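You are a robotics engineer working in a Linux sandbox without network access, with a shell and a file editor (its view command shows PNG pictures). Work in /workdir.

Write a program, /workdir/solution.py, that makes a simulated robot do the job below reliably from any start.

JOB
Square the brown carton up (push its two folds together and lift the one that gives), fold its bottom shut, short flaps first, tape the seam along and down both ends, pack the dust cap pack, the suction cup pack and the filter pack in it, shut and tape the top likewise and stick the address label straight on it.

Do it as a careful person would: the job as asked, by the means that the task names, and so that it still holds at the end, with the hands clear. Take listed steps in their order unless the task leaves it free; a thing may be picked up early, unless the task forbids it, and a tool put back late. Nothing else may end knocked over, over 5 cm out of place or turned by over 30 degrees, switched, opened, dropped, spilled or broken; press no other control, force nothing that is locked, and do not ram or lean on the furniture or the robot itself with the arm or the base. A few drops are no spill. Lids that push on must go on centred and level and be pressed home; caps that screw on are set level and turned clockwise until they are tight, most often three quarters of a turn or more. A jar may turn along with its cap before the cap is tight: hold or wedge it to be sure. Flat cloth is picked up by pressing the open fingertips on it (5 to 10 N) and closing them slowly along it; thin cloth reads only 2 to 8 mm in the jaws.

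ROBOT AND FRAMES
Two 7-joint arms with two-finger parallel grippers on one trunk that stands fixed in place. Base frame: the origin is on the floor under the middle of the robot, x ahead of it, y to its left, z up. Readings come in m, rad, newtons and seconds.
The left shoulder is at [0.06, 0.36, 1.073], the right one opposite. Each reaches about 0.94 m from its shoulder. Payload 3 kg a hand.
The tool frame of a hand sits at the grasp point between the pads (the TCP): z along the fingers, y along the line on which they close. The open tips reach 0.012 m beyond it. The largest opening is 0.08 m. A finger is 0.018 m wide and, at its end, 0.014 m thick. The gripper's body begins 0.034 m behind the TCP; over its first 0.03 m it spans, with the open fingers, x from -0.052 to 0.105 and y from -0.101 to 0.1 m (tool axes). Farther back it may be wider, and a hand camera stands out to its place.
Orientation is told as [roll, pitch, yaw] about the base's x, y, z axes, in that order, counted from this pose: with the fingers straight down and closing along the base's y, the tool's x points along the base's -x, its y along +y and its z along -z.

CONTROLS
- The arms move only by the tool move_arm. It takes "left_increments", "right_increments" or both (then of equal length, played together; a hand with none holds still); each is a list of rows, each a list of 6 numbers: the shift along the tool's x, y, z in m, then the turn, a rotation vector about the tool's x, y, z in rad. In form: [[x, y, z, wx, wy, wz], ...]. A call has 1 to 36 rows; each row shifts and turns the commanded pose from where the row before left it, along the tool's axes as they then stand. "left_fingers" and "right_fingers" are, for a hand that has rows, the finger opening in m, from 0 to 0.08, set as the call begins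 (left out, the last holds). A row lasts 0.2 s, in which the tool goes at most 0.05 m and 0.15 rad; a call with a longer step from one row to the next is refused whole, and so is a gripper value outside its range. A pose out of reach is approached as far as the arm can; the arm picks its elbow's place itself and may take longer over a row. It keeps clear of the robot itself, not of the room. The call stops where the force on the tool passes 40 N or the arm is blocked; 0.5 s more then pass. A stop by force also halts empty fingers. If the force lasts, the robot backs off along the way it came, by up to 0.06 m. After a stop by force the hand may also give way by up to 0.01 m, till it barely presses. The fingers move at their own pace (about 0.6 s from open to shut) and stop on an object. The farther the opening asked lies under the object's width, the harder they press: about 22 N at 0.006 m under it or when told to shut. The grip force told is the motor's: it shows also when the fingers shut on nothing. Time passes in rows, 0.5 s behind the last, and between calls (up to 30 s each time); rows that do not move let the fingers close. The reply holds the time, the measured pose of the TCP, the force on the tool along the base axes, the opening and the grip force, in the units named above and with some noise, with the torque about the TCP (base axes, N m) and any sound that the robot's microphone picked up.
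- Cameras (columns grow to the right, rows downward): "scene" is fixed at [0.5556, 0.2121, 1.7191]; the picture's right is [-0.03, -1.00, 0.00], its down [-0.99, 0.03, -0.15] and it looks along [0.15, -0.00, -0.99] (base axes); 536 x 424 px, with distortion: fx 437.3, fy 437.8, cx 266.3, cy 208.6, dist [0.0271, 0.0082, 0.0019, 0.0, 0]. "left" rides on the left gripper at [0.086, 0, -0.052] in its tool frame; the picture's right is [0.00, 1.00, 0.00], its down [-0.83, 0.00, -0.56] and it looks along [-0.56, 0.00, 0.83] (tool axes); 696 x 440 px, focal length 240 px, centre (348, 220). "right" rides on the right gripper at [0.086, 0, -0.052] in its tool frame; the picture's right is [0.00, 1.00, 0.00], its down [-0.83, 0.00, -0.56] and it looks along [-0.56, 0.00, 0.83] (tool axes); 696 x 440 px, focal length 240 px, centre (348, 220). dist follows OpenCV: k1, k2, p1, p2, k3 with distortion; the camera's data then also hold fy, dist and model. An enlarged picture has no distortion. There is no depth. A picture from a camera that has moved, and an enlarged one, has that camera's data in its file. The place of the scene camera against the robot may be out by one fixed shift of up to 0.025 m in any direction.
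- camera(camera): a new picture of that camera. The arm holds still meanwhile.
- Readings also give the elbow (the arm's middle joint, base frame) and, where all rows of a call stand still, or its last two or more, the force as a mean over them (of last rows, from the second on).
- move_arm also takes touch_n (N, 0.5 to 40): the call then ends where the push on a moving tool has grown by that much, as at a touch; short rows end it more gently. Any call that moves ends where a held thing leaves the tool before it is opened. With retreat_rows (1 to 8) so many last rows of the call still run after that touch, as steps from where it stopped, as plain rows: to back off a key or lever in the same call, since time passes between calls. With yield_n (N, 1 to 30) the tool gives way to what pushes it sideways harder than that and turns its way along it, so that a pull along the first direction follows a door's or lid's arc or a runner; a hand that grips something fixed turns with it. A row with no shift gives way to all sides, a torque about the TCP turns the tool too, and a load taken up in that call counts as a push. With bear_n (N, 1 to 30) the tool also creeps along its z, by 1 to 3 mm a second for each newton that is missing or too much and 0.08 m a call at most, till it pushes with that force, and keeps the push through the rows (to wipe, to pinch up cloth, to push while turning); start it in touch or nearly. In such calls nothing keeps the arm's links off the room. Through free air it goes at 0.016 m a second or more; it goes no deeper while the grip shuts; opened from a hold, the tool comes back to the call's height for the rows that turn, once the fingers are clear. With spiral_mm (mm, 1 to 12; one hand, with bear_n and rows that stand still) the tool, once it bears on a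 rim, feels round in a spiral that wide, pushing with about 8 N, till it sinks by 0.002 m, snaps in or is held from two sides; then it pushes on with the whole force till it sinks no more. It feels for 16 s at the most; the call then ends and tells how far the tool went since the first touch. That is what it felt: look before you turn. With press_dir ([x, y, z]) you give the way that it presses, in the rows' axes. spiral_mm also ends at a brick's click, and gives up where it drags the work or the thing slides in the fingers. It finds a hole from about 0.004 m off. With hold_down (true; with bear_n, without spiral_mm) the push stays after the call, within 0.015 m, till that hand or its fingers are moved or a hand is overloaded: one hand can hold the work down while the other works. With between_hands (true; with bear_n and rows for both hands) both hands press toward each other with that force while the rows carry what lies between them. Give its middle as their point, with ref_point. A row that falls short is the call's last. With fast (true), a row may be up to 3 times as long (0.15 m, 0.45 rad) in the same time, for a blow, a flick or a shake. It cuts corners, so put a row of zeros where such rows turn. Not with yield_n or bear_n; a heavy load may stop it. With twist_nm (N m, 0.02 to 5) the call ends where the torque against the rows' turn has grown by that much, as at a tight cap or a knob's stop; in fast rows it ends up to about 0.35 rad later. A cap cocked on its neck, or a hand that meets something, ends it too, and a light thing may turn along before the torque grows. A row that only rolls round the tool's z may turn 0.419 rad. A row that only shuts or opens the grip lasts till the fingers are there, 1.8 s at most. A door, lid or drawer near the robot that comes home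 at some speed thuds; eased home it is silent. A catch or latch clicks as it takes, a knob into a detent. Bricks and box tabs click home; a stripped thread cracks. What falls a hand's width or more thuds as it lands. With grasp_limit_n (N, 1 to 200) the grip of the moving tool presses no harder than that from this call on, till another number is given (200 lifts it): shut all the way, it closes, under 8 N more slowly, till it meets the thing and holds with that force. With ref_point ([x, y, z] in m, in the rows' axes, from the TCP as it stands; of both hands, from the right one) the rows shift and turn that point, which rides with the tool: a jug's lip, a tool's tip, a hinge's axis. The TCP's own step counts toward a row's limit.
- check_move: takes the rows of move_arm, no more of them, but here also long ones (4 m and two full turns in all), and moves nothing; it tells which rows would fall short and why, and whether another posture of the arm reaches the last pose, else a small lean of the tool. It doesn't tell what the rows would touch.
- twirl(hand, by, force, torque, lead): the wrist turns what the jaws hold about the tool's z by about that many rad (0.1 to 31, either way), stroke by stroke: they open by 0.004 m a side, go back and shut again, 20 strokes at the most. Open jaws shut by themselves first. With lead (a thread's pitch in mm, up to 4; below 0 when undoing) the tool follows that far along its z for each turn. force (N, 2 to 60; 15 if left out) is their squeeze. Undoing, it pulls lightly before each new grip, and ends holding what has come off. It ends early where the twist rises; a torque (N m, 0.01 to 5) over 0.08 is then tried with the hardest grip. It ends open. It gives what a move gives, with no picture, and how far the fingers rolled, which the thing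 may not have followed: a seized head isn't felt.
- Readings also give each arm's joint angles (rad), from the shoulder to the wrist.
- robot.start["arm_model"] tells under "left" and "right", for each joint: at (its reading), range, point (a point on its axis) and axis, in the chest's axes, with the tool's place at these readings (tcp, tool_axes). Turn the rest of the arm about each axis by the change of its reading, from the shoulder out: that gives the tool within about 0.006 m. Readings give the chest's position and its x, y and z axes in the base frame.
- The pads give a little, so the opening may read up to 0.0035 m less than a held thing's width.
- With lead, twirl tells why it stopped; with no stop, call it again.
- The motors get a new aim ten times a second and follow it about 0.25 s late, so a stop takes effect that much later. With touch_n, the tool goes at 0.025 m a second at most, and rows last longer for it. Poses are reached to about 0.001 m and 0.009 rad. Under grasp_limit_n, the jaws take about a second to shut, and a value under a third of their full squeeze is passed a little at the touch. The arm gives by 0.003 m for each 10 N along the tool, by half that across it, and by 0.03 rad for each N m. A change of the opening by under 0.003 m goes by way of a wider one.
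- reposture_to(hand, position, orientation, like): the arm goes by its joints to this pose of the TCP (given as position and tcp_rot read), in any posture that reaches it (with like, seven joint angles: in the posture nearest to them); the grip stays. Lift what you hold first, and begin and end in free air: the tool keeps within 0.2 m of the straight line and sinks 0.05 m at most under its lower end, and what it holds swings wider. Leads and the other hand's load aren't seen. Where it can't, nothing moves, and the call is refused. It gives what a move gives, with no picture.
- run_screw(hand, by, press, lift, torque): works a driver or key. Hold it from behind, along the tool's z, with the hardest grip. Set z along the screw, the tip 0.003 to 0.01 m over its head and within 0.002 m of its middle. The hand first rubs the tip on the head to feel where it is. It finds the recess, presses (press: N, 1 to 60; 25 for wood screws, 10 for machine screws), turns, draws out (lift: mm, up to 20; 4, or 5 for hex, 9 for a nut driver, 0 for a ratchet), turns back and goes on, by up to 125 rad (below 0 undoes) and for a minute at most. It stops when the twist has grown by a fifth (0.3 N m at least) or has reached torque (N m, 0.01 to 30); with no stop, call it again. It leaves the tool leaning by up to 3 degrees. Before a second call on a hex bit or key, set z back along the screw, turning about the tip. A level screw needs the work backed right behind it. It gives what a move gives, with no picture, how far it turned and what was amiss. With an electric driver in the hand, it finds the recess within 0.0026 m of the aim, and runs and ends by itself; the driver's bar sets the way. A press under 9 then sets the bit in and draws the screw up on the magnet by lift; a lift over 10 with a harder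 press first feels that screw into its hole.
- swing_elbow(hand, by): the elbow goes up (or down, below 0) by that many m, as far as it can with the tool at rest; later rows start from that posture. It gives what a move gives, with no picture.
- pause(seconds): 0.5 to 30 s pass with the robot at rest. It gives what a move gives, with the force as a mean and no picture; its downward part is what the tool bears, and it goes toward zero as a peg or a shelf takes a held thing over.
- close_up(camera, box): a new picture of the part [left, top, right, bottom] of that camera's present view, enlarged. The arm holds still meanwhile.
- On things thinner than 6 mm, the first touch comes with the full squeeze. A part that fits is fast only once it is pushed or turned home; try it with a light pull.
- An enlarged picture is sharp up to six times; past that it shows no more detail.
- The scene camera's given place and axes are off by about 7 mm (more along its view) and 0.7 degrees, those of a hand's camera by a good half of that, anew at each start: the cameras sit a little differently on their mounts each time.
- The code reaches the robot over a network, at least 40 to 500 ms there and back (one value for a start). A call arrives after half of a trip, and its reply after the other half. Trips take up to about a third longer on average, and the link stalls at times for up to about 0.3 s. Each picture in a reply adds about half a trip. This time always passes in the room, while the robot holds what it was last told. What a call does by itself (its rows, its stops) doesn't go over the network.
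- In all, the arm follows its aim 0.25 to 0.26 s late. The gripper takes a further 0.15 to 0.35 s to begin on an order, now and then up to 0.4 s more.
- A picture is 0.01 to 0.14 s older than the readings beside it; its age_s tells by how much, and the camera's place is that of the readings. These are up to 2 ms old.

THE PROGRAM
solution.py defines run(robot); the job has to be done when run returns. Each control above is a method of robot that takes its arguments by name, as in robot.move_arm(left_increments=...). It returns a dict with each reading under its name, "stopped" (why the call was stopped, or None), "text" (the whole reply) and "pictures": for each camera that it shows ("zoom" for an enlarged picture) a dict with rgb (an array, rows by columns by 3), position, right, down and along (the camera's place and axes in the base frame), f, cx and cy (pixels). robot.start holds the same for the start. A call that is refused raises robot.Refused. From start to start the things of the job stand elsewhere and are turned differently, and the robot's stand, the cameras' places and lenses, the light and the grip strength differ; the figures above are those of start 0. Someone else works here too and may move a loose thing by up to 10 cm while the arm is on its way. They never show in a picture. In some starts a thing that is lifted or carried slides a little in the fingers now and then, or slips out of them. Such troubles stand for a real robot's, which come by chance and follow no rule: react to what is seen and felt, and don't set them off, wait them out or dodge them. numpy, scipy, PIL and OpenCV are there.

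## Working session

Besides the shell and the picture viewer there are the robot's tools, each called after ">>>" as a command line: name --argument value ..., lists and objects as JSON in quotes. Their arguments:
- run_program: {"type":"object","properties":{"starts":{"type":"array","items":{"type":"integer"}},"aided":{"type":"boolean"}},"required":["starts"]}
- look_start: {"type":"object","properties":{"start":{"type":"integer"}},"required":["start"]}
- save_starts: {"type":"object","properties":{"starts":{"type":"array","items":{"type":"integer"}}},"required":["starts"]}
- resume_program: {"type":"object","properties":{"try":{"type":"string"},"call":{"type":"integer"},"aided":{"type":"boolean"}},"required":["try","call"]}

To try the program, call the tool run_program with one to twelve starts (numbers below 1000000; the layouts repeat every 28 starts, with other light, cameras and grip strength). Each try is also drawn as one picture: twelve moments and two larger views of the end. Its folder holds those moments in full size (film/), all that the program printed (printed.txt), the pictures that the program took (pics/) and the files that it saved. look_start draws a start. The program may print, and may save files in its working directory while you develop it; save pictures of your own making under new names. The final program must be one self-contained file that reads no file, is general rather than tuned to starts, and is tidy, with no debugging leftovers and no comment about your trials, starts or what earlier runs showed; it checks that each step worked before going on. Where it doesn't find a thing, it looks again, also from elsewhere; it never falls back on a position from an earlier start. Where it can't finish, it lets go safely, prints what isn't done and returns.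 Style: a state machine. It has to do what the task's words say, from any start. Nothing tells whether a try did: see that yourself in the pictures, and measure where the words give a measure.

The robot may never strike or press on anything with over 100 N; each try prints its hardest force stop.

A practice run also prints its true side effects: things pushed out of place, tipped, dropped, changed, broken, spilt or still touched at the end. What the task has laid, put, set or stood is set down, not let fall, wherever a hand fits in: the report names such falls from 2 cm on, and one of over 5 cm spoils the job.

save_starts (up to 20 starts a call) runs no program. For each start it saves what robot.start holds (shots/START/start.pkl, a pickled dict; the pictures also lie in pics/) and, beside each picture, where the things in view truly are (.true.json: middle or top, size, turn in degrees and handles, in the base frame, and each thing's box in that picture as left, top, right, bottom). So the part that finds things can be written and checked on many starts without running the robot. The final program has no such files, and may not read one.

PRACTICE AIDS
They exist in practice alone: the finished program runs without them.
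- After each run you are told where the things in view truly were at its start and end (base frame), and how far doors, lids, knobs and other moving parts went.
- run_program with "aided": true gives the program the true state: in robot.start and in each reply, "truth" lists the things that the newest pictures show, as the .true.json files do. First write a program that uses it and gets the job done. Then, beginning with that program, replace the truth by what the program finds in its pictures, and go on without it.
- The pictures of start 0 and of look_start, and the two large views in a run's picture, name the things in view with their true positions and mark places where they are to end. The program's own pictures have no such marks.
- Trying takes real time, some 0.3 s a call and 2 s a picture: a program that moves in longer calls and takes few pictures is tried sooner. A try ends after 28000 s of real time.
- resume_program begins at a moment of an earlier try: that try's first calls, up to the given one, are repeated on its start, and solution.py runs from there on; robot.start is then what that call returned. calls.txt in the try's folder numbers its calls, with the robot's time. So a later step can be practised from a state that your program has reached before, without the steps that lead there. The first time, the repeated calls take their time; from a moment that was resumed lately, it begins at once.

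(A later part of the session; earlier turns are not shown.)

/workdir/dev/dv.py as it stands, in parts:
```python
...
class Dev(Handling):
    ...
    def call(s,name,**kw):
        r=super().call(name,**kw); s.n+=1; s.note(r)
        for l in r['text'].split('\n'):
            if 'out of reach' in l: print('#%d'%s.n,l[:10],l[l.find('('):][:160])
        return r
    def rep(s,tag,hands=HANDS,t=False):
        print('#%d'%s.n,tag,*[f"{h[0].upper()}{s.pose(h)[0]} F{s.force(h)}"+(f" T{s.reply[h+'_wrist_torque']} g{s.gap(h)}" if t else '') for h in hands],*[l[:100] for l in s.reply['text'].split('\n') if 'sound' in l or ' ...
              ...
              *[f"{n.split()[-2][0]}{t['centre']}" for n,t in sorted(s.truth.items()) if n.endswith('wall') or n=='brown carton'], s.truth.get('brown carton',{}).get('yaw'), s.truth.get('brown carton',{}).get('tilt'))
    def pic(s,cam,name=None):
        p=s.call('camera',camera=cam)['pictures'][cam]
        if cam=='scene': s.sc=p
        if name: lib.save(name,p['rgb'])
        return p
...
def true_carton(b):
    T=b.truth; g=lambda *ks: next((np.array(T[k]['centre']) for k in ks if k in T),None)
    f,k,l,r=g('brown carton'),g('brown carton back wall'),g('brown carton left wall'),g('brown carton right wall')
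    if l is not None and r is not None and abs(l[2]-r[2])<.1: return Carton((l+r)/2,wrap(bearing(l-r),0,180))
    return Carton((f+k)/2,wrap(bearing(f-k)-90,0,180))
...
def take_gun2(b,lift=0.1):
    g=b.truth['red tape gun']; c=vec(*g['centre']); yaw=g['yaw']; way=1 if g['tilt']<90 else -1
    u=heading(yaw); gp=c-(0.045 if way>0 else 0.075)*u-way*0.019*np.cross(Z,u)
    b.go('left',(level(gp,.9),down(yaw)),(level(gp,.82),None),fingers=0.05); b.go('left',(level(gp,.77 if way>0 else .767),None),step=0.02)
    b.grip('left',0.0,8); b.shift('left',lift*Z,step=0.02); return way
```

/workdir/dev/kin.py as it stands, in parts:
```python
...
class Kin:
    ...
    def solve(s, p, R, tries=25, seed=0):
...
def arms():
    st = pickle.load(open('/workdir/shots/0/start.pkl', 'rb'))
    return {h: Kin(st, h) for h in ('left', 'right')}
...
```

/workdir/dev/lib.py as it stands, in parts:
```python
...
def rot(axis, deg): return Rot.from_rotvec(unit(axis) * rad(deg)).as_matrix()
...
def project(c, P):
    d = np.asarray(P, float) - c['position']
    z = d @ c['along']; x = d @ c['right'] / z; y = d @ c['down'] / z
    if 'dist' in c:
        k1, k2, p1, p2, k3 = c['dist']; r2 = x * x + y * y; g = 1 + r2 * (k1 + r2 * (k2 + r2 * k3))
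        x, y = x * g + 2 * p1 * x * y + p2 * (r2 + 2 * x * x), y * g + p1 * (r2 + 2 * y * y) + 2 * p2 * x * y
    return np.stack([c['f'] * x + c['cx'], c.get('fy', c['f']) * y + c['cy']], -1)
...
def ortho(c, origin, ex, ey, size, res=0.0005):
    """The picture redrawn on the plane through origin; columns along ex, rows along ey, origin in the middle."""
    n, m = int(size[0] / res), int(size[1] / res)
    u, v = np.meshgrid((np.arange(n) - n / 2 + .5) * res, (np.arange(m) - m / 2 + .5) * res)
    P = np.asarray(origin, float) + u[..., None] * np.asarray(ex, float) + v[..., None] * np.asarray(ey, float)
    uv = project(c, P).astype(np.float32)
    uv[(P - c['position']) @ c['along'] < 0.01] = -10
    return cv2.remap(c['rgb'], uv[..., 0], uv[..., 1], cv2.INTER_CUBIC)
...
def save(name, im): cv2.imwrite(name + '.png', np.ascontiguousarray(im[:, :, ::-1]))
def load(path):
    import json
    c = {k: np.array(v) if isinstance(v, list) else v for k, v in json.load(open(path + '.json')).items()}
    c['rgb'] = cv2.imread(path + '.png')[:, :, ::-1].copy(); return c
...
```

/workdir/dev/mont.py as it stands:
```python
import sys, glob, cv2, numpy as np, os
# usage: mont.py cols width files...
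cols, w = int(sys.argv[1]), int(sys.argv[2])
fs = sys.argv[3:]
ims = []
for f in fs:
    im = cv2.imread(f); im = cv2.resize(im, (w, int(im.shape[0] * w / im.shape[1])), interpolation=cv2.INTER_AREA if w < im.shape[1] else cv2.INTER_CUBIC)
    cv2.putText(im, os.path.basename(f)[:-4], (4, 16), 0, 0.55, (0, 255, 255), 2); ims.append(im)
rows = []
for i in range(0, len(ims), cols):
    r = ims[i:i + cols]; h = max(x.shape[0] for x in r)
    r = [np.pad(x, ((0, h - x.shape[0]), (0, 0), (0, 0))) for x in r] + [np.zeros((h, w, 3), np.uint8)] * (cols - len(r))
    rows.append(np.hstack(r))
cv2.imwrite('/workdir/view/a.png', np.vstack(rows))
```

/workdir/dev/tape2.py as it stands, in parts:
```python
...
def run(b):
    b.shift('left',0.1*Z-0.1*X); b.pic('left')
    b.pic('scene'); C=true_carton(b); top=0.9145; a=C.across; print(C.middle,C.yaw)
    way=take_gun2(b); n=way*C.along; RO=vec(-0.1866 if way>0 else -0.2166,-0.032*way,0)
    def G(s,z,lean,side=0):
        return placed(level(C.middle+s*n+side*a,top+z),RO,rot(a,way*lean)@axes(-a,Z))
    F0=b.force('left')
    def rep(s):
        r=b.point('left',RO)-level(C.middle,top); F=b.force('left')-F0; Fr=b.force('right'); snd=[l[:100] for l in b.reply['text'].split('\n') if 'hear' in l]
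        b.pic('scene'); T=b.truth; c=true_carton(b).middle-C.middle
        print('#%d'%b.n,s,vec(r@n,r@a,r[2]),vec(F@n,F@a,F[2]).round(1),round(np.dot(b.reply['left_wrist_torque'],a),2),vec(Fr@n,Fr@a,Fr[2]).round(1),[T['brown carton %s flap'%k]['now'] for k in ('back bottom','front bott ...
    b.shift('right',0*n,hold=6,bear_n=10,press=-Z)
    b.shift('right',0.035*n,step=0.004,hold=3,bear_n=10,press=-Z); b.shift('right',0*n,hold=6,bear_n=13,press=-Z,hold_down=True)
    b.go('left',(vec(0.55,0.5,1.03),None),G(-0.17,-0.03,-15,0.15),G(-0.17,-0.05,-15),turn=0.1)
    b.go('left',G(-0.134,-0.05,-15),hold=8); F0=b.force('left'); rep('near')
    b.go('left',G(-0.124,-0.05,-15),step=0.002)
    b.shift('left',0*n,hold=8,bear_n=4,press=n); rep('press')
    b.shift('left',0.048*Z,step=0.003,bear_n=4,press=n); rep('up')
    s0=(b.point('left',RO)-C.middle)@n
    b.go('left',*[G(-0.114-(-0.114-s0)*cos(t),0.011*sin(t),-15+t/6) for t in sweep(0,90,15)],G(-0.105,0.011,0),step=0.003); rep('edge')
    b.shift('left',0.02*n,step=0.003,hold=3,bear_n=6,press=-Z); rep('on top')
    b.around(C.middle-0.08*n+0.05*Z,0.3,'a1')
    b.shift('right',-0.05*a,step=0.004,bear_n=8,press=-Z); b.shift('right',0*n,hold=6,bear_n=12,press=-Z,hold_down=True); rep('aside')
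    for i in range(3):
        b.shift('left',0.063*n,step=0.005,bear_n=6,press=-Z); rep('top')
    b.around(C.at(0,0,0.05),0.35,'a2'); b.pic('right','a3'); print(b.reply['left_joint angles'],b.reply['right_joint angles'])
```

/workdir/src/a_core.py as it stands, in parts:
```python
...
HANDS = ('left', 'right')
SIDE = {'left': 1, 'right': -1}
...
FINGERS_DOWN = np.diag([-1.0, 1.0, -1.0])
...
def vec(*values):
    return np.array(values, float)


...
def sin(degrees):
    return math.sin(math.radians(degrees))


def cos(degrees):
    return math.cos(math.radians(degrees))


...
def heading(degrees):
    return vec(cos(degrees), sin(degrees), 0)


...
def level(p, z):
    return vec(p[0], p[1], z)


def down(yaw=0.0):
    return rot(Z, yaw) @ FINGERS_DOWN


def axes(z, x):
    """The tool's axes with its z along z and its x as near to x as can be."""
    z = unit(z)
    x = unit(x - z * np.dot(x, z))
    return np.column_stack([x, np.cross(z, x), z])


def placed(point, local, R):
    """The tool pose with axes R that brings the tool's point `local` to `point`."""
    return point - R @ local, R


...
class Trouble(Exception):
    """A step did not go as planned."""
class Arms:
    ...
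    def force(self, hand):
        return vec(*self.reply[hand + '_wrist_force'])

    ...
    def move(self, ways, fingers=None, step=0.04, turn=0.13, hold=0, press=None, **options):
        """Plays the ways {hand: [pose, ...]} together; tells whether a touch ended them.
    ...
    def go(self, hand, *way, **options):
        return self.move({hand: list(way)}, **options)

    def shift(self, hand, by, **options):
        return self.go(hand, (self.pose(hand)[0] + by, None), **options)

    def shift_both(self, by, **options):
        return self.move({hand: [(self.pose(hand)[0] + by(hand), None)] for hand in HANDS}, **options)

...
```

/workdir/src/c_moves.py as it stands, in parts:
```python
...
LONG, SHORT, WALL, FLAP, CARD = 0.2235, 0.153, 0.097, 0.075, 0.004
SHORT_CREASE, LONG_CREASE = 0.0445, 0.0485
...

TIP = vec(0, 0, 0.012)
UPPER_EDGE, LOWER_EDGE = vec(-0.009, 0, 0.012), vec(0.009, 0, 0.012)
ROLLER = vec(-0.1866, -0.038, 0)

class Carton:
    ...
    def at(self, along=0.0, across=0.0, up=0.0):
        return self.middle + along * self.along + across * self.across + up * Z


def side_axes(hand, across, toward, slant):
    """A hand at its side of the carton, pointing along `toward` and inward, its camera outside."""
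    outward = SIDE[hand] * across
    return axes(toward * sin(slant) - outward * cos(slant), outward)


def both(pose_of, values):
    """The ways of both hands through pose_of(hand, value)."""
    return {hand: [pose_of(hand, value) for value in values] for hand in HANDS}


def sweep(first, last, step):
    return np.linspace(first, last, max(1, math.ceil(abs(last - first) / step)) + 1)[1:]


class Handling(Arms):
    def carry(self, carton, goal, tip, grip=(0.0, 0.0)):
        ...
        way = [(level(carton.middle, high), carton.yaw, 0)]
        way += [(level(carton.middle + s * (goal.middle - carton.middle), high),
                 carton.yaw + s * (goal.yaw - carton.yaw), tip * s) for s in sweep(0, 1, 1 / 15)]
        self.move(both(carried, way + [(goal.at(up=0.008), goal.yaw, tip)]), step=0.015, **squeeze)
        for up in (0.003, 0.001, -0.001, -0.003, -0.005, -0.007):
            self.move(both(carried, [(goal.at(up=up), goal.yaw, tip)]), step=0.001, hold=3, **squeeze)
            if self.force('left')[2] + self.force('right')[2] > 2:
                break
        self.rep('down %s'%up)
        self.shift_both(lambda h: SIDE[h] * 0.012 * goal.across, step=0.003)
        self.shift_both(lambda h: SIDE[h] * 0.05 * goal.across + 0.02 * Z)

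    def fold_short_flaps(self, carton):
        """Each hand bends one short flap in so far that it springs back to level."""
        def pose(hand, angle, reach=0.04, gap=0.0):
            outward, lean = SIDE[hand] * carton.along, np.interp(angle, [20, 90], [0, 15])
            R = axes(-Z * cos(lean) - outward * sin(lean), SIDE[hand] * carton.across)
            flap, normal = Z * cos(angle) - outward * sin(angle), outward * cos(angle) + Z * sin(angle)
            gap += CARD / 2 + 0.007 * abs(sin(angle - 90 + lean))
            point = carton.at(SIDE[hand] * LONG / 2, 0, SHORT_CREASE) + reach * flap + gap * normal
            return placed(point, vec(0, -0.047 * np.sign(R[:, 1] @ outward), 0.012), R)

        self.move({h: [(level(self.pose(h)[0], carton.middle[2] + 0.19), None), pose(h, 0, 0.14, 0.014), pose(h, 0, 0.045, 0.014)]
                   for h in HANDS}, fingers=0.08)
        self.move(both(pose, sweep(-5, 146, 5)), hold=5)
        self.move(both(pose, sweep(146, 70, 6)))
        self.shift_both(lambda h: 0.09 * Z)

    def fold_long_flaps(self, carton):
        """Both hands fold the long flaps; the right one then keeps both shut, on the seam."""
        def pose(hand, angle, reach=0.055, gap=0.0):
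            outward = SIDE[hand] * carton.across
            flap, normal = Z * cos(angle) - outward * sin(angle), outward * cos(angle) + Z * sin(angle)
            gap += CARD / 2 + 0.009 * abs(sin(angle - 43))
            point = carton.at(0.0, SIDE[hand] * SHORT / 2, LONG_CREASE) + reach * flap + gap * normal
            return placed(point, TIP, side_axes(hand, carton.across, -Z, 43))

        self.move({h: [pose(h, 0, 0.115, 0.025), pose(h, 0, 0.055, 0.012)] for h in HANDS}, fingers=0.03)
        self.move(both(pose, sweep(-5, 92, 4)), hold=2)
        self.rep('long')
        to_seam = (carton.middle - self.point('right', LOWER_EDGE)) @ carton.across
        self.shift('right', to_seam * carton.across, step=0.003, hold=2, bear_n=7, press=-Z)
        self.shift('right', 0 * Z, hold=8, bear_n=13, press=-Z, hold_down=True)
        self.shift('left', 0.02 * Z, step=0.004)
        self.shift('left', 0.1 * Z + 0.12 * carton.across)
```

>>> resume_program --try "037_start10" --call 145 --aided true

```text
start 10: the program ran to its end; ended at 548 s after 13 calls; force stops 0; side effects: spares carton back bottom is still touched; spares carton front bottom is still touched; tape gun is still touched; picture: runs/040_start10/film.png
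truly, at the start (base frame, m): dust cap pack middle [0.645, 0.002, 0.76], turned -34.0 degrees; brown carton inside top [0.602, 0.356, 0.818], turned -89.0 degrees; suction cup pack middle [0.82, -0.082, 0.758], turned 80.0 degrees; filter pack middle [0.662, -0.128, 0.756], turned 153.0 degrees; address label middle [0.866, 0.04, 0.815], turned -85.0 degrees; brown carton left bottom flap middle [0.561, 0.391, 0.748], turned to 0.0 degrees (shut 90.0, open 0.0); brown carton left wall middle [0.644, 0.392, 0.748], turned to 2.0 degrees (shut 90.0, open 0.0); brown carton front bottom flap middle [0.558, 0.356, 0.742], turned to 0.0 degrees (shut 90.0, open 0.0); brown carton left top flap middle [0.726, 0.393, 0.748], turned to 0.0 degrees (shut 90.0, open 0.0); brown carton front top flap middle [0.73, 0.358, 0.742], turned to 0.0 degrees (shut 90.0, open 0.0); brown carton back bottom flap middle [0.56, 0.206, 0.751], turned to 0.0 degrees (shut 90.0, open 0.0); brown carton back wall middle [0.646, 0.207, 0.751], turned to 178.0 degrees (shut 90.0, open 0.0); brown carton right bottom flap middle [0.564, 0.171, 0.744], turned to -0.0 degrees (shut 90.0, open 0.0); brown carton right wall middle [0.647, 0.172, 0.744], turned to 2.0 degrees (shut 90.0, open 0.0); brown carton back top flap middle [0.732, 0.208, 0.751], turned to 0.0 degrees (shut 90.0, open 0.0); brown carton right top flap middle [0.729, 0.173, 0.744], turned to -0.0 degrees (shut 90.0, open 0.0)
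truly, at the end (base frame, m): brown carton middle [0.564, 0.213, 0.864], turned -148.0 degrees; dust cap pack middle [0.58, -0.169, 0.76], turned 90.0 degrees; suction cup pack middle [0.82, -0.082, 0.758], turned 80.0 degrees; filter pack middle [0.662, -0.128, 0.756], turned 153.0 degrees; address label middle [0.866, 0.04, 0.815], turned -85.0 degrees; brown carton back bottom flap middle [0.623, 0.114, 0.912], turned to 89.6 degrees (shut 90.0, open 0.0); brown carton front bottom flap middle [0.584, 0.181, 0.912], turned to 90.3 degrees (shut 90.0, open 0.0); brown carton right bottom flap middle [0.541, 0.108, 0.908], turned to 90.0 degrees (shut 90.0, open 0.0); brown carton left bottom flap middle [0.666, 0.187, 0.908], turned to 90.0 degrees (shut 90.0, open 0.0); brown carton back wall middle [0.643, 0.082, 0.864], turned to 90.9 degrees (shut 90.0, open 0.0); red tape gun middle [0.732, 0.41, 1.014], turned -137.0 degrees; brown carton right wall middle [0.509, 0.088, 0.864], turned to 89.1 degrees (shut 90.0, open 0.0); brown carton left wall middle [0.698, 0.207, 0.864], turned to 89.1 degrees (shut 90.0, open 0.0); brown carton front top flap middle [0.564, 0.213, 0.778], turned to 1.4 degrees (shut 90.0, open 0.0); brown carton right top flap middle [0.509, 0.089, 0.781], turned to 0.8 degrees (shut 90.0, open 0.0); brown carton left top flap middle [0.698, 0.207, 0.782], turned to 0.0 degrees (shut 90.0, open 0.0)
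truly, parts that move: brown carton left bottom flap turns from 90 (shut) to 0 (open) degrees: 0 at the start, 0 to 90 on the way, 90 at the end; brown carton left wall turns from 90 (shut) to 0 (open) degrees: 2 at the start, 2 to 89.1 on the way, 89.1 at the end; brown carton front bottom flap turns from 90 (shut) to 0 (open) degrees: 0 at the start, 0 to 90.3 on the way, 90.3 at the end; brown carton left top flap turns from 90 (shut) to 0 (open) degrees: 0 at the start, 0 to 0 on the way, 0 at the end; brown carton front top flap turns from 90 (shut) to 0 (open) degrees: 0 at the start, 0 to 3.8 on the way, 1.4 at the end; brown carton back bottom flap turns from 90 (shut) to 0 (open) degrees: 0 at the start, 0 to 89.6 on the way, 89.6 at the end; brown carton back wall turns from 90 (shut) to 0 (open) degrees: 178 at the start, 90.9 to 178 on the way, 90.9 at the end; brown carton right bottom flap turns from 90 (shut) to 0 (open) degrees: -0 at the start, -0 to 90 on the way, 90 at the end
[0.632  0.1655 0.864 ] 32.05956359809292
#12 left hand  (row 18: joint 2, 7 at its end (1 is at the shoulder); short by 0.004 m and 0.087 rad)
TROUBLE a pose was out of reach ['left hand out of reach, approached as far as the arm can: row 18 (row 18: joint 2, 7 at its end (1 is at the shoulder); short by 0.004 m and 0.087 rad)']
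#12 at L[0.7504 0.434  1.0855] F[ 0.4 -0.1 -3.4] T[0.15, -0.17, -0.01] g0.0218 R[0.6022 0.1445 0.9274] F[ 1.5 -0.3 13.3] T[-0.02, 0.06, -0.05] g0.0292
#12  bbf=89.6 fbf=90.3 ftf=1.4 lbf=90.0 ltf=0.0 lw=89.1 rbf=90.0 rtf=0.8 b[0.564, 0.213, 0.864] b[0.643, 0.082, 0.864] l[0.698, 0.207, 0.864] r[0.509, 0.088, 0.864] -148.0 90
calls 13
```

```bash
cd /workdir; cat > dev/k2.py <<'E'
import sys; sys.path.insert(0,'/workdir/dev')
from dv import *
import kin
K=kin.arms()['left']; print(K.lo,K.hi)
def G(C,psi,s,z,lean,way=1):
    n=heading(psi); a=np.cross(Z,n); R=rot(a,way*lean)@axes(-a,Z)
    return placed(level(C+way*s*n,z),vec(-0.1866 if way>0 else -0.2166,-0.032*way,0),R)
for way in (1,-1):
  for psi in (32,45):
    for s,z,L in ((-.126,.79,-15),(0,.927,0),(.126,.85,58),(.126,.775,58)):
        p,R=G(vec(.635,.16,0),psi,s,z,L,way)
        r=K.solve(p,R,tries=10)[:1]
        print(way,psi,s,z,L,p.round(2),[(round(x[0],2),x[1].round(2),x[2].round(2)) for x in r])
E
python3 dev/k2.py; python3 dev/mont.py 2 600 runs/040_start10/film/10*.png runs/040_start10/film/11*.png
```

```text
[-2.8623 -1.7279 -2.8623  0.1047 -2.8623 -0.576  -3.6477] [2.8623 1.7279 2.8623 3.0369 2.8623 3.1241 2.0769]
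1 32 -0.126 0.79 -15 [0.46 0.05 0.96] [(np.float64(0.4), array([-1.05,  0.77,  1.39,  2.64,  2.41,  0.83, -0.62]), array([0.24, 0.52, 1.29]))]
1 32 0 0.927 0 [0.61 0.14 1.11] [(np.float64(0.65), array([ 1.09, -0.08, -0.9 ,  2.39,  2.11,  1.02,  0.62]), array([0.13, 0.37, 1.39]))]
1 32 0.126 0.85 58 [0.86 0.3  0.98] [(np.float64(0.26), array([-0.44,  0.92,  0.46,  1.39,  1.57,  1.03,  1.82]), array([0.34, 0.45, 1.21]))]
1 32 0.126 0.775 58 [0.86 0.3  0.9 ] [(np.float64(0.33), array([-0.42,  1.07,  0.43,  1.31,  1.57,  1.06,  1.75]), array([0.36, 0.45, 1.16]))]
1 45 -0.126 0.79 -15 [0.49 0.01 0.96] [(np.float64(0.1), array([-0.91,  1.01,  1.33,  2.56,  2.76,  0.91, -1.06]), array([0.29, 0.53, 1.23]))]
1 45 0 0.927 0 [0.61 0.14 1.11] [(np.float64(0.42), array([ 1.17, -0.13, -0.89,  2.4 ,  2.44,  0.82,  0.41]), array([0.12, 0.37, 1.39]))]
1 45 0.126 0.85 58 [0.82 0.35 0.98] [(np.float64(0.52), array([-0.84,  0.93,  0.89,  1.67,  1.61,  0.71,  1.56]), array([0.3 , 0.53, 1.22]))]
1 45 0.126 0.775 58 [0.82 0.35 0.9 ] [(np.float64(0.6), array([-0.76,  1.04,  0.78,  1.61,  1.63,  0.78,  1.47]), array([0.32, 0.53, 1.18]))]
-1 32 -0.126 0.79 -15 [0.82 0.27 0.99] [(np.float64(1.03), array([-0.22,  0.7 ,  0.16,  1.64,  1.83,  1.18,  0.99]), array([0.32, 0.41, 1.26]))]
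-1 32 0 0.927 0 [0.66 0.18 1.14] [(np.float64(0.87), array([ 1.85, -0.85, -1.47,  2.17,  1.65,  0.37,  0.55]), array([0.2 , 0.56, 1.29]))]
-1 32 0.126 0.85 58 [0.39 0.   0.99] [(np.float64(0.04), array([ 0.95, -0.11, -0.23,  2.83,  2.82,  1.16, -0.91]), array([0.1 , 0.34, 1.4 ]))]
-1 32 0.126 0.775 58 [0.39 0.   0.92] [(np.float64(0.33), array([-0.87,  1.  ,  1.22,  2.71,  2.51,  0.95, -1.74]), array([0.3 , 0.52, 1.22]))]
-1 45 -0.126 0.79 -15 [0.79 0.31 0.99] [(np.float64(0.97), array([-0.7 ,  0.68,  0.69,  1.85,  1.89,  0.87,  0.74]), array([0.28, 0.48, 1.28]))]
-1 45 0 0.927 0 [0.66 0.18 1.14] [(np.float64(0.59), array([ 1.09, -0.06, -0.92,  2.28,  2.28,  0.85,  0.59]), array([0.13, 0.36, 1.39]))]
-1 45 0.126 0.85 58 [ 0.43 -0.05  0.99] []
-1 45 0.126 0.775 58 [ 0.43 -0.05  0.92] [(np.float64(0.11), array([-0.71,  1.27,  1.2 ,  2.57,  2.75,  1.11, -2.07]), array([0.35, 0.5 , 1.14]))]
```

View /workdir/view/a.png

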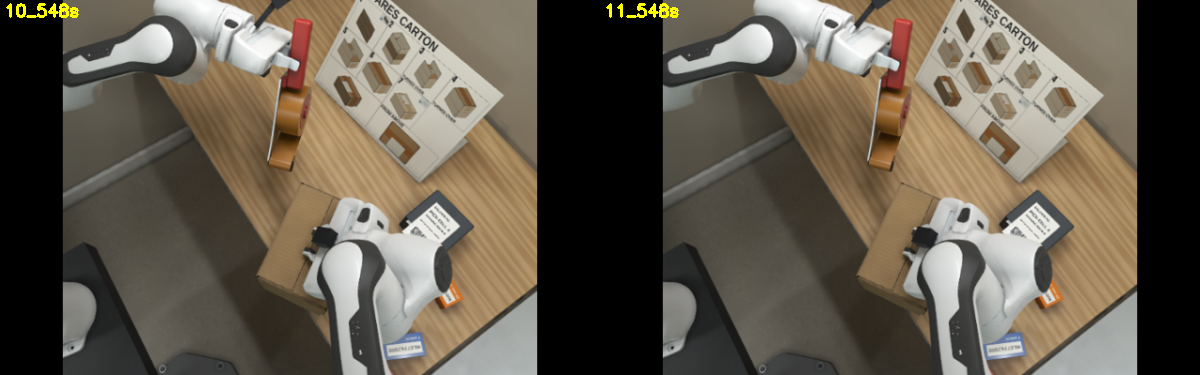

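>>> save_starts --starts '[28,29,30,31,32,33,34,35]'

```text
shots/28: start.pkl, pics/000_scene.true.json, pics/000_right.true.json, pics/000_left.true.json
shots/29: start.pkl, pics/000_scene.true.json, pics/000_right.true.json, pics/000_left.true.json
shots/30: start.pkl, pics/000_scene.true.json, pics/000_right.true.json, pics/000_left.true.json
shots/31: start.pkl, pics/000_scene.true.json, pics/000_right.true.json, pics/000_left.true.json
shots/32: start.pkl, pics/000_scene.true.json, pics/000_right.true.json, pics/000_left.true.json
shots/33: start.pkl, pics/000_scene.true.json, pics/000_right.true.json, pics/000_left.true.json
shots/34: start.pkl, pics/000_scene.true.json, pics/000_right.true.json, pics/000_left.true.json
shots/35: start.pkl, pics/000_scene.true.json, pics/000_right.true.json, pics/000_left.true.json
```

```bash
cd /workdir; cat > dev/t1.py <<'E'
import sys; sys.path.insert(0,'/workdir/dev')
from lib import *
import json,glob,pickle
def truth(s):
    T={}
    for f in glob.glob(f'/workdir/shots/{s}/pics/*.true.json'):
        d=json.load(open(f)); d=d if isinstance(d,list) else d.get('things',d)
        for t in d: T[t['name']]=t
    return T
if __name__=='__main__':
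  for s in range(8):
    a,b=truth(s),truth(s+28)
    print(s,[(k[:6],(np.array(b[k].get('centre',b[k].get('top')))-a[k].get('centre',a[k].get('top'))).round(3).tolist(),b[k]['yaw']-a[k]['yaw']) for k in ('address label','brown carton inside','filter pack') if k in a and k in b])
  ims=[]
  for s in range(36):
    c=pickle.load(open(f'/workdir/shots/{s}/start.pkl','rb'))['pictures']['scene']; c={k:np.array(v) if isinstance(v,list) else v for k,v in c.items()}
    im=ortho(c,[0.55,0.3,0.74],-Y,-X,(1.2,0.16),0.002); im[40,::4]=(0,255,255); ims.append(im)
  save('/workdir/view/a',np.vstack([np.hstack(ims[i:i+3]) for i in range(0,36,3)]))
E
python3 dev/t1.py
```

```text
0 [('addres', [0.0, 0.0, 0.0], 0.0), ('brown ', [0.0, 0.0, 0.0], 0.0), ('filter', [0.0, 0.001, 0.0], 0.0)]
1 [('addres', [0.0, -0.001, 0.0], 0.0), ('brown ', [0.0, -0.001, 0.0], 0.0), ('filter', [0.0, -0.001, 0.0], 0.0)]
2 [('addres', [0.0, 0.0, 0.0], 0.0), ('brown ', [0.0, 0.0, 0.0], 0.0), ('filter', [0.0, 0.0, 0.0], 0.0)]
3 [('addres', [0.0, 0.0, 0.0], 0.0), ('brown ', [0.0, 0.0, 0.0], 0.0), ('filter', [0.0, 0.0, 0.0], 0.0)]
4 [('addres', [0.0, 0.0, 0.0], 0.0), ('brown ', [0.0, 0.0, 0.0], 0.0), ('filter', [0.0, 0.0, 0.0], 0.0)]
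5 [('addres', [0.0, 0.0, 0.0], 0.0), ('brown ', [0.0, -0.001, 0.0], 0.0), ('filter', [0.0, 0.0, 0.0], 0.0)]
6 [('addres', [0.0, 0.0, 0.0], 0.0), ('brown ', [0.0, 0.0, 0.0], 0.0), ('filter', [0.0, 0.0, 0.0], 0.0)]
7 [('addres', [0.0, 0.0, 0.0], 0.0), ('brown ', [0.0, 0.0, 0.0], 0.0), ('filter', [0.0, 0.0, 0.0], 0.0)]
```

View /workdir/view/a.png

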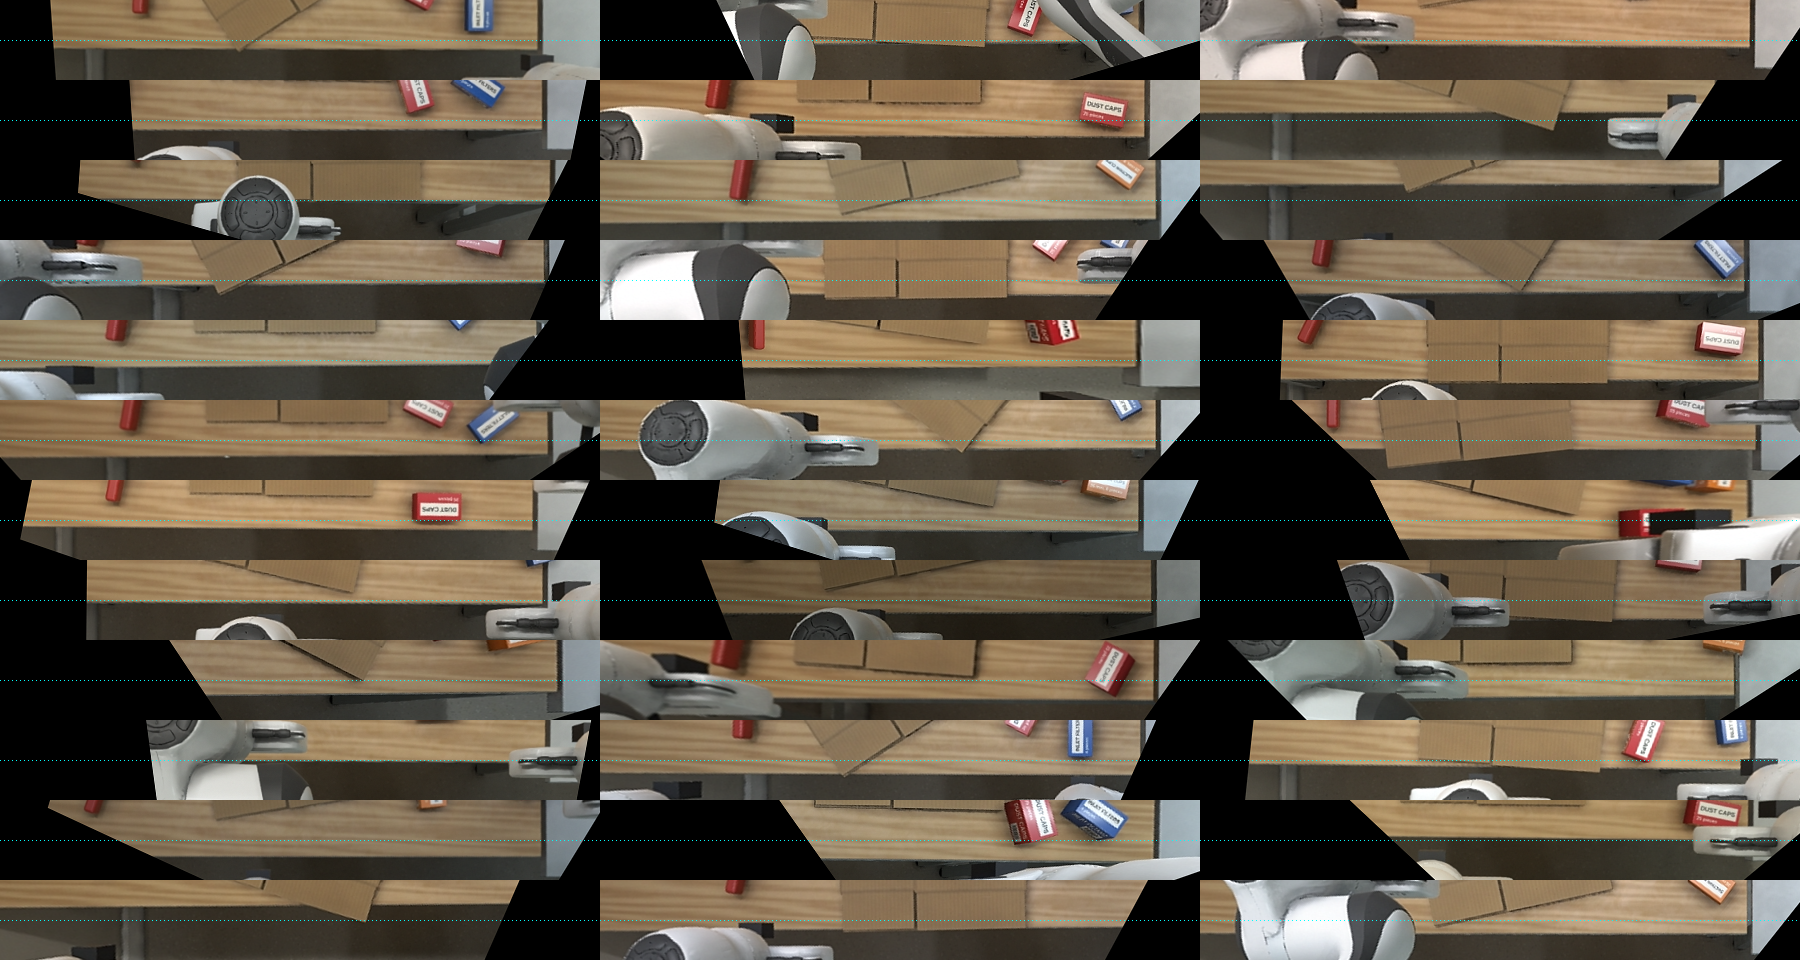

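```bash
cd /workdir; python3 -c "
import json;d=json.load(open('shots/5/pics/000_scene.true.json'));print(type(d));print([t for t in (d if isinstance(d,list) else d['things'])][:3])"; cat > dev/t2.py <<'E'
import sys; sys.path.insert(0,'/workdir/dev')
from lib import *
from t1 import truth
import json,pickle
from scipy.optimize import least_squares
def cam(s):
    c=pickle.load(open(f'/workdir/shots/{s}/start.pkl','rb'))['pictures']['scene']; c={k:np.array(v) if isinstance(v,list) else v for k,v in c.items()}
    d=json.load(open(f'/workdir/shots/{s}/pics/000_scene.true.json')); d=d if isinstance(d,list) else d['things']
    obs=[]
    for t in d:
        if ('pack' in t['name'] or 'label' in t['name']) and 'goal' not in t['name'] and 'box' in t:
            P=np.array(t['centre'])+(np.array([[i,j,k] for i in(-.5,.5) for j in(-.5,.5) for k in(-.5,.5)])*t['size'])@rot(Z,t['yaw']).T
            if min(t['box'])>1 and t['box'][2]<534 and t['box'][3]<422: obs.append((P,np.array(t['box'])))
    def f(x):
        c2=dict(c,position=c['position']+x); r=[x*30]
        for P,b in obs:
            uv=project(c2,P); r.append(np.r_[uv.min(0),uv.max(0)]-b)
        return np.concatenate(r)
    x=least_squares(f,np.zeros(3),loss='soft_l1').x
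    return dict(c,position=c['position']+x),x
if __name__=='__main__':
  ims=[]
  for s in range(30):
    c,x=cam(s); im=ortho(c,[0.55,0.3,0.74],-Y,-X,(1.2,0.16),0.002); im[40,::4]=(0,255,255); im[::4,550]=(0,255,255); ims.append(im)
  save('/workdir/view/a',np.vstack([np.hstack(ims[i:i+3]) for i in range(0,30,3)]))
E
python3 dev/t2.py
```

```text
<class 'dict'>
[{'name': 'dust cap pack', 'centre': [0.695, 0.039, 0.76], 'size': [0.085, 0.052, 0.04], 'yaw': 131.0, 'tilt': 0, 'foot_top_z': [0.74, 0.78], 'box': [287, 322, 328, 355]}, {'name': 'brown carton inside', 'top': [0.7, 0.398, 0.818], 'size': [0.208, 0.138], 'yaw': -107.0}, {'name': 'suction cup pack', 'centre': [0.91, 0.203, 0.758], 'size': [0.08, 0.05, 0.036], 'yaw': 164.0, 'tilt': 0, 'foot_top_z': [0.74, 0.776], 'box': [320, 218, 359, 247]}]
```

View /workdir/view/a.png

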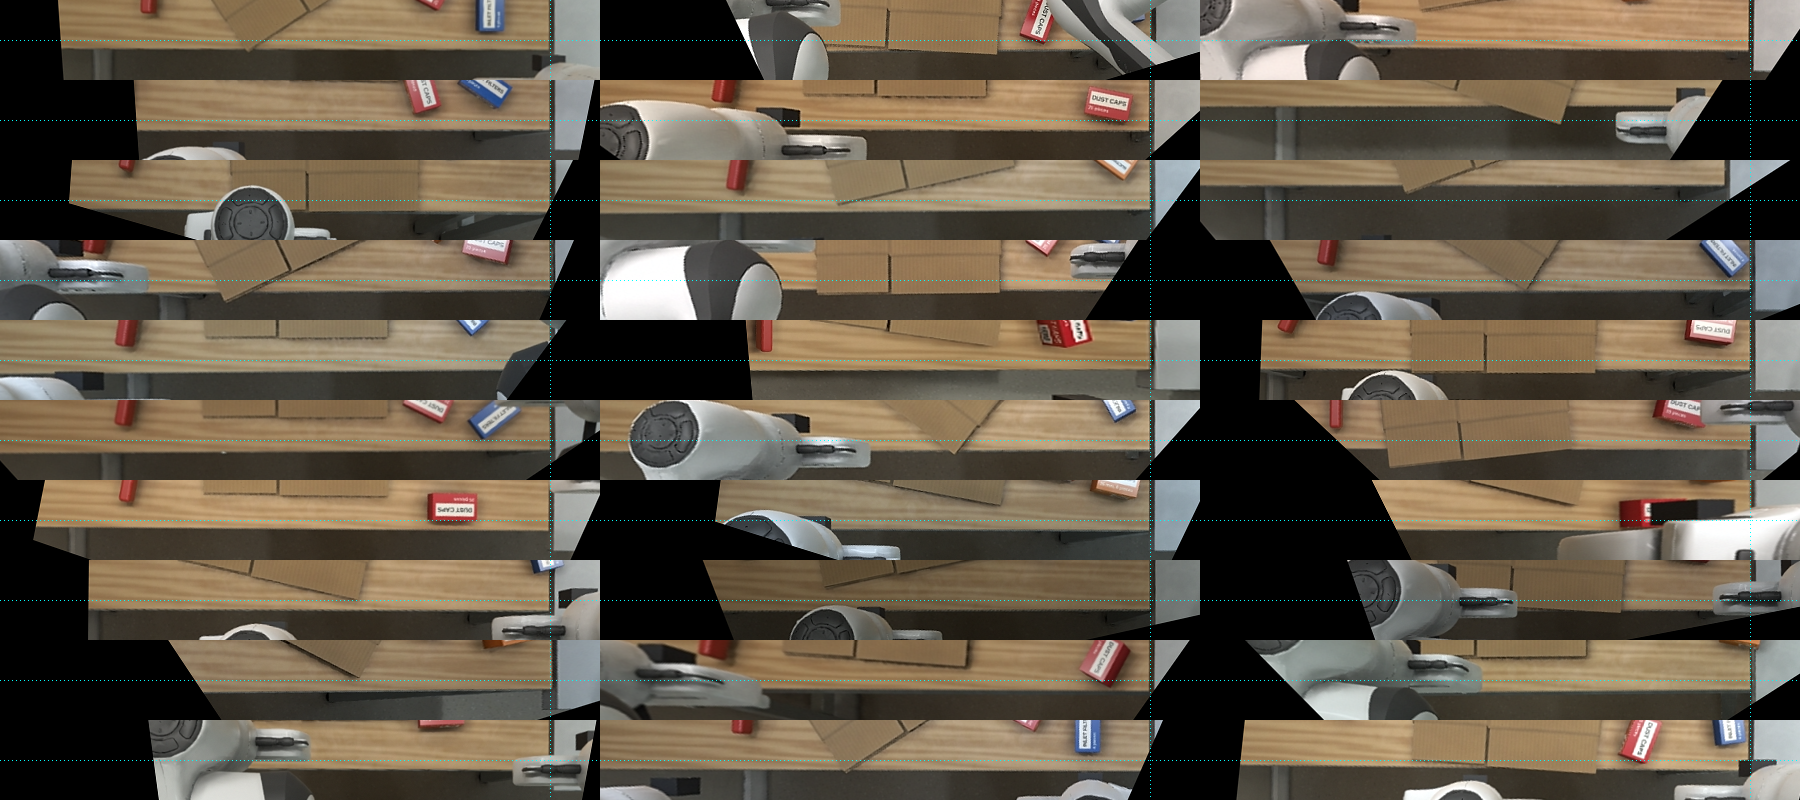

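```bash
cd /workdir; python3 - <<'E'
s=open('src/c_moves.py').read()
i=s.index("    def fold_long_flaps")
s=s[:i]+'''    def fold_long_flaps(self, carton, left_angle, along):
        """The left hand keeps the short flaps down until the right long flap covers them, then folds the other.

        The right hand ends on the seam, `along` from the middle, and keeps both flaps shut."""
        def pose(hand, angle, reach=0.055, gap=0.0, slant=43):
            outward = SIDE[hand] * carton.across
            flap, normal = Z * cos(angle) - outward * sin(angle), outward * cos(angle) + Z * sin(angle)
            gap += CARD / 2 + (0.009 * abs(sin(angle - slant)) if reach < FLAP else 0)
            point = carton.at(along, SIDE[hand] * SHORT / 2, LONG_CREASE) + reach * flap + gap * normal
            return placed(point, TIP, side_axes(hand, carton.across, -Z, slant))

        def on_edge(angle, gap=0.0):
            return pose('right', angle, FLAP, gap, 50)

        def holding(up):
            return placed(carton.at(0, 0.05, SHORT_CREASE + CARD / 2 + up), LOWER_EDGE, side_axes('left', carton.across, -Z, 102))

        self.go('right', pose('right', 0, 0.11, 0.025), on_edge(0, 0.02), fingers=0.03)
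        self.go('left', holding(0.13), holding(0.045), fingers=0.08)
        self.go('left', holding(-0.002), step=0.004)
        self.go('right', on_edge(0, -0.002), step=0.003)
        self.shift('right', 0 * Z, hold=5, bear_n=10, press=-Z)
        for first in (0, 15):
            offset = self.pose('right')[0] - on_edge(first)[0]
            self.go('right', *[(on_edge(a)[0] + offset, None) for a in sweep(first, first + 15, 2)],
                    bear_n=10, press=-Z * cos(first + 15) - carton.across * sin(first + 15))
        self.dbg('edge')
        self.go('left', holding(0.125), step=0.015)
        self.go('left', pose('left', left_angle, 0.115, 0.035), pose('left', left_angle, gap=0.015), fingers=0.03)
        self.go('right', *[pose('right', a, np.interp(a, [32, 62], [FLAP, 0.055]), 0, np.interp(a, [32, 62], [50, 43]))
                           for a in sweep(32, 90, 3)])
        self.shift('right', 0 * Z, hold=6, bear_n=12, press=-Z, hold_down=True)
        self.dbg('right down')
        self.go('left', *[pose('left', a) for a in sweep(left_angle - 5, 92, 4)], hold=2)
        self.dbg('left down')
        to_seam = (carton.middle - self.point('right', LOWER_EDGE)) @ carton.across
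        self.shift('right', to_seam * carton.across, step=0.003, hold=2, bear_n=6, press=-Z)
        self.shift('right', 0 * Z, hold=8, bear_n=13, press=-Z, hold_down=True)
        self.shift('left', 0.02 * Z, step=0.004)
        self.shift('left', 0.1 * Z + 0.12 * carton.across)
        self.dbg('seam')
'''
s=s.replace("""self.move(both(pose, sweep(-5, 146, 5)), hold=5)
        self.move(both(pose, sweep(146, 70, 6)))
        self.shift_both(lambda h: 0.09 * Z)""","""self.move(both(pose, sweep(-5, 120, 5)), hold=10)
        self.move(both(pose, sweep(120, 55, 8)))
        self.shift_both(lambda h: 0.09 * Z)
        self.dbg('short')""").replace("Each hand bends one short flap in so far that it springs back to level.","Each hand bends one short flap in well past level, so that it springs back less.")
s=s.replace("        self.rep('down %s'%up)\n","").replace("ROLLER = vec(-0.1866, -0.038, 0)","ROLLER = vec(-0.1866, -0.032, 0)")
open('src/c_moves.py','w').write(s)
s=open('src/a_core.py').read()
s+='''
    def reposture(self, hand, pose, like):
        turn = Rotation.from_matrix(pose[1] @ FINGERS_DOWN).as_euler('xyz')
        reply = self.call('reposture_to', hand=hand, position=pose[0].tolist(), orientation=turn.tolist(), like=list(like))
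        if reply['stopped']:
            raise Trouble(reply['stopped'])
'''
open('src/a_core.py','w').write(s)
s=open('dev/dv.py').read()
s=s.replace("    def pic(s,cam","""    def dbg(s,tag):
        keep=s.reply; F=[s.force(h) for h in HANDS]; snd=[l[:60] for l in s.reply['text'].split('\\n') if 'hear' in l]; s.pic('scene'); T=s.truth; c=true_carton(s)
        print('#%d'%s.n,tag,'F',*[vec(f@c.along,f@c.across,f[2]).round(1) for f in F],' '.join('%s=%s'%(''.join(w[0] for w in n.split()[2:]),t['now']) for n,t in sorted(T.items()) if 'now' in t and ('flap' in n or 'left' in n)),c.middle.round(3),round(c.yaw,1),*snd)
    def pic(s,cam""")
open('dev/dv.py','w').write(s)
E
cat > solution.py <<'E'
import sys; sys.path.insert(0,'/workdir/dev')
from dv import *
@dev
def run(b):
    b.pic('scene'); C=true_carton(b)
    b.fold_short_flaps(C); b.fold_long_flaps(C,0,0.03)
    print(b.reply['right_joint angles'])
    b.go('left',(vec(.6,.6,.97),down(0))); b.pic('left'); print(take_gun2(b,0.02)); b.call('pause',seconds=4); b.rep('gun',t=True)
E
```

```text
(no output)
```

>>> resume_program --try "031_start10" --call 62 --aided true

```text
start 10: the program ran to its end; ended at 185 s after 8 calls; force stops 0; side effects: none; picture: runs/042_start10/film.png
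truly, at the start (base frame, m): dust cap pack middle [0.645, 0.002, 0.76], turned -34.0 degrees; brown carton inside top [0.602, 0.356, 0.818], turned -89.0 degrees; suction cup pack middle [0.82, -0.082, 0.758], turned 80.0 degrees; filter pack middle [0.662, -0.128, 0.756], turned 153.0 degrees; address label middle [0.866, 0.04, 0.815], turned -85.0 degrees; brown carton left bottom flap middle [0.561, 0.391, 0.748], turned to 0.0 degrees (shut 90.0, open 0.0); brown carton left wall middle [0.644, 0.392, 0.748], turned to 2.0 degrees (shut 90.0, open 0.0); brown carton front bottom flap middle [0.558, 0.356, 0.742], turned to 0.0 degrees (shut 90.0, open 0.0); brown carton left top flap middle [0.726, 0.393, 0.748], turned to 0.0 degrees (shut 90.0, open 0.0); brown carton front top flap middle [0.73, 0.358, 0.742], turned to 0.0 degrees (shut 90.0, open 0.0); brown carton back bottom flap middle [0.56, 0.206, 0.751], turned to 0.0 degrees (shut 90.0, open 0.0); brown carton back wall middle [0.646, 0.207, 0.751], turned to 178.0 degrees (shut 90.0, open 0.0); brown carton right bottom flap middle [0.564, 0.171, 0.744], turned to -0.0 degrees (shut 90.0, open 0.0); brown carton right wall middle [0.647, 0.172, 0.744], turned to 2.0 degrees (shut 90.0, open 0.0); brown carton back top flap middle [0.732, 0.208, 0.751], turned to 0.0 degrees (shut 90.0, open 0.0); brown carton right top flap middle [0.729, 0.173, 0.744], turned to -0.0 degrees (shut 90.0, open 0.0)
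truly, at the end (base frame, m): brown carton middle [0.592, 0.229, 0.864], turned -147.0 degrees; dust cap pack middle [0.58, -0.169, 0.76], turned 90.0 degrees; brown carton inside top [0.633, 0.165, 0.906], turned -147.0 degrees; filter pack middle [0.662, -0.128, 0.756], turned 153.0 degrees; brown carton back bottom flap middle [0.673, 0.099, 0.95], turned to -0.0 degrees (shut 90.0, open 0.0); brown carton left bottom flap middle [0.698, 0.206, 0.924], turned to 65.0 degrees (shut 90.0, open 0.0); brown carton left wall middle [0.727, 0.224, 0.864], turned to 89.3 degrees (shut 90.0, open 0.0); brown carton back wall middle [0.673, 0.099, 0.864], turned to 90.7 degrees (shut 90.0, open 0.0); brown carton front bottom flap middle [0.592, 0.229, 0.95], turned to 0.0 degrees (shut 90.0, open 0.0); brown carton right bottom flap middle [0.567, 0.122, 0.927], turned to 61.2 degrees (shut 90.0, open 0.0); brown carton right wall middle [0.538, 0.104, 0.864], turned to 89.3 degrees (shut 90.0, open 0.0); brown carton left top flap middle [0.727, 0.224, 0.782], turned to 0.0 degrees (shut 90.0, open 0.0); brown carton back top flap middle [0.673, 0.1, 0.778], turned to 1.2 degrees (shut 90.0, open 0.0); brown carton front top flap middle [0.592, 0.23, 0.778], turned to -0.2 degrees (shut 90.0, open 0.0); brown carton right top flap middle [0.539, 0.105, 0.782], turned to 1.1 degrees (shut 90.0, open 0.0); carton leaflet middle [1.023, 0.372, 0.873], turned -84.0 degrees
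truly, parts that move: brown carton left bottom flap turns from 90 (shut) to 0 (open) degrees: 0 at the start, 0 to 117.4 on the way, 65 at the end; brown carton left wall turns from 90 (shut) to 0 (open) degrees: 2 at the start, 2 to 89.8 on the way, 89.3 at the end; brown carton front bottom flap turns from 90 (shut) to 0 (open) degrees: 0 at the start, 0 to 0 on the way, 0 at the end; brown carton left top flap turns from 90 (shut) to 0 (open) degrees: 0 at the start, 0 to 0 on the way, 0 at the end; brown carton front top flap turns from 90 (shut) to 0 (open) degrees: 0 at the start, -0.2 to 0.4 on the way, -0.2 at the end; brown carton back bottom flap turns from 90 (shut) to 0 (open) degrees: 0 at the start, 0 to 0 on the way, -0 at the end; brown carton back wall turns from 90 (shut) to 0 (open) degrees: 178 at the start, 90.2 to 178 on the way, 90.7 at the end; brown carton right bottom flap turns from 90 (shut) to 0 (open) degrees: -0 at the start, -0 to 110.5 on the way, 61.2 at the end
#6 short F [ 1.   0.1 -0.7] [ 1.1 -0.3 -0.6] bbf=-0.0 btf=1.2 fbf=0.0 ftf=-0.2 lbf=65.0 ltf=0.0 lw=89.3 rbf=61.2 rtf=1.1 [0.633 0.164 0.864] 32.4
#7 right hand (row 7: the arm is stretched; short by 0.007 m and 0.035 rad)
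TROUBLE a pose was out of reach ['right hand out of reach, approached as far as the arm can: row 7 (row 7: the arm is stretched; short by 0.007 m and 0.035 rad)']
#7 at L[0.7441 0.2337 1.03  ] F[0.4 0.4 0.4] T[-0.04, 0.02, 0.02] g0.0797 R[0.7136 0.0886 1.0283] F[-0.1  0.3  0.3] T[0.01, 0.05, 0.0] g0.0296
#7  bbf=-0.0 btf=1.2 fbf=0.0 ftf=-0.2 lbf=65.0 ltf=0.0 lw=89.3 rbf=61.2 rtf=1.1 b[0.592, 0.229, 0.864] b[0.673, 0.099, 0.864] l[0.727, 0.224, 0.864] r[0.538, 0.104, 0.864] -147.0 90
calls 8
```

```bash
cd /workdir; python3 - <<'E'
s=open('src/c_moves.py').read()
s=s.replace("""            gap += CARD / 2 + (0.009 * abs(sin(angle - slant)) if reach < FLAP else 0)
            point = carton.at(along, SIDE[hand] * SHORT / 2, LONG_CREASE) + reach * flap + gap * normal
            return placed(point, TIP, side_axes(hand, carton.across, -Z, slant))
""","""            R = side_axes(hand, rot(Z, -ASKEW if hand == 'right' else 0) @ carton.across, -Z, slant)
            gap += CARD / 2 + (0.009 * abs(normal @ R[:, 0]) if reach < FLAP else 0)
            point = carton.at(along - 0.012, SIDE[hand] * SHORT / 2, LONG_CREASE) + reach * flap + gap * normal
            return placed(point, TIP + vec(0, -0.014 * np.sign(R[:, 1] @ carton.along), 0), R)
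""")
s=s.replace("on_edge(0, 0.02), fingers=0.03)","on_edge(0, 0.02), fingers=0.002)")
s=s.replace("self.shift('right', to_seam * carton.across, step=0.003, hold=2, bear_n=6, press=-Z)","self.shift('right', to_seam * carton.across, step=0.003, hold=2, bear_n=6, press=-Z, fingers=0.05)")
s=s.replace("TIP = vec(0, 0, 0.012)","ASKEW = 25\n\nTIP = vec(0, 0, 0.012)")
open('src/c_moves.py','w').write(s)
E
sed -i 's/b.fold_long_flaps(C,0,0.03)/b.fold_long_flaps(C,0,0.05)/' solution.py
```

```text
(no output)
```

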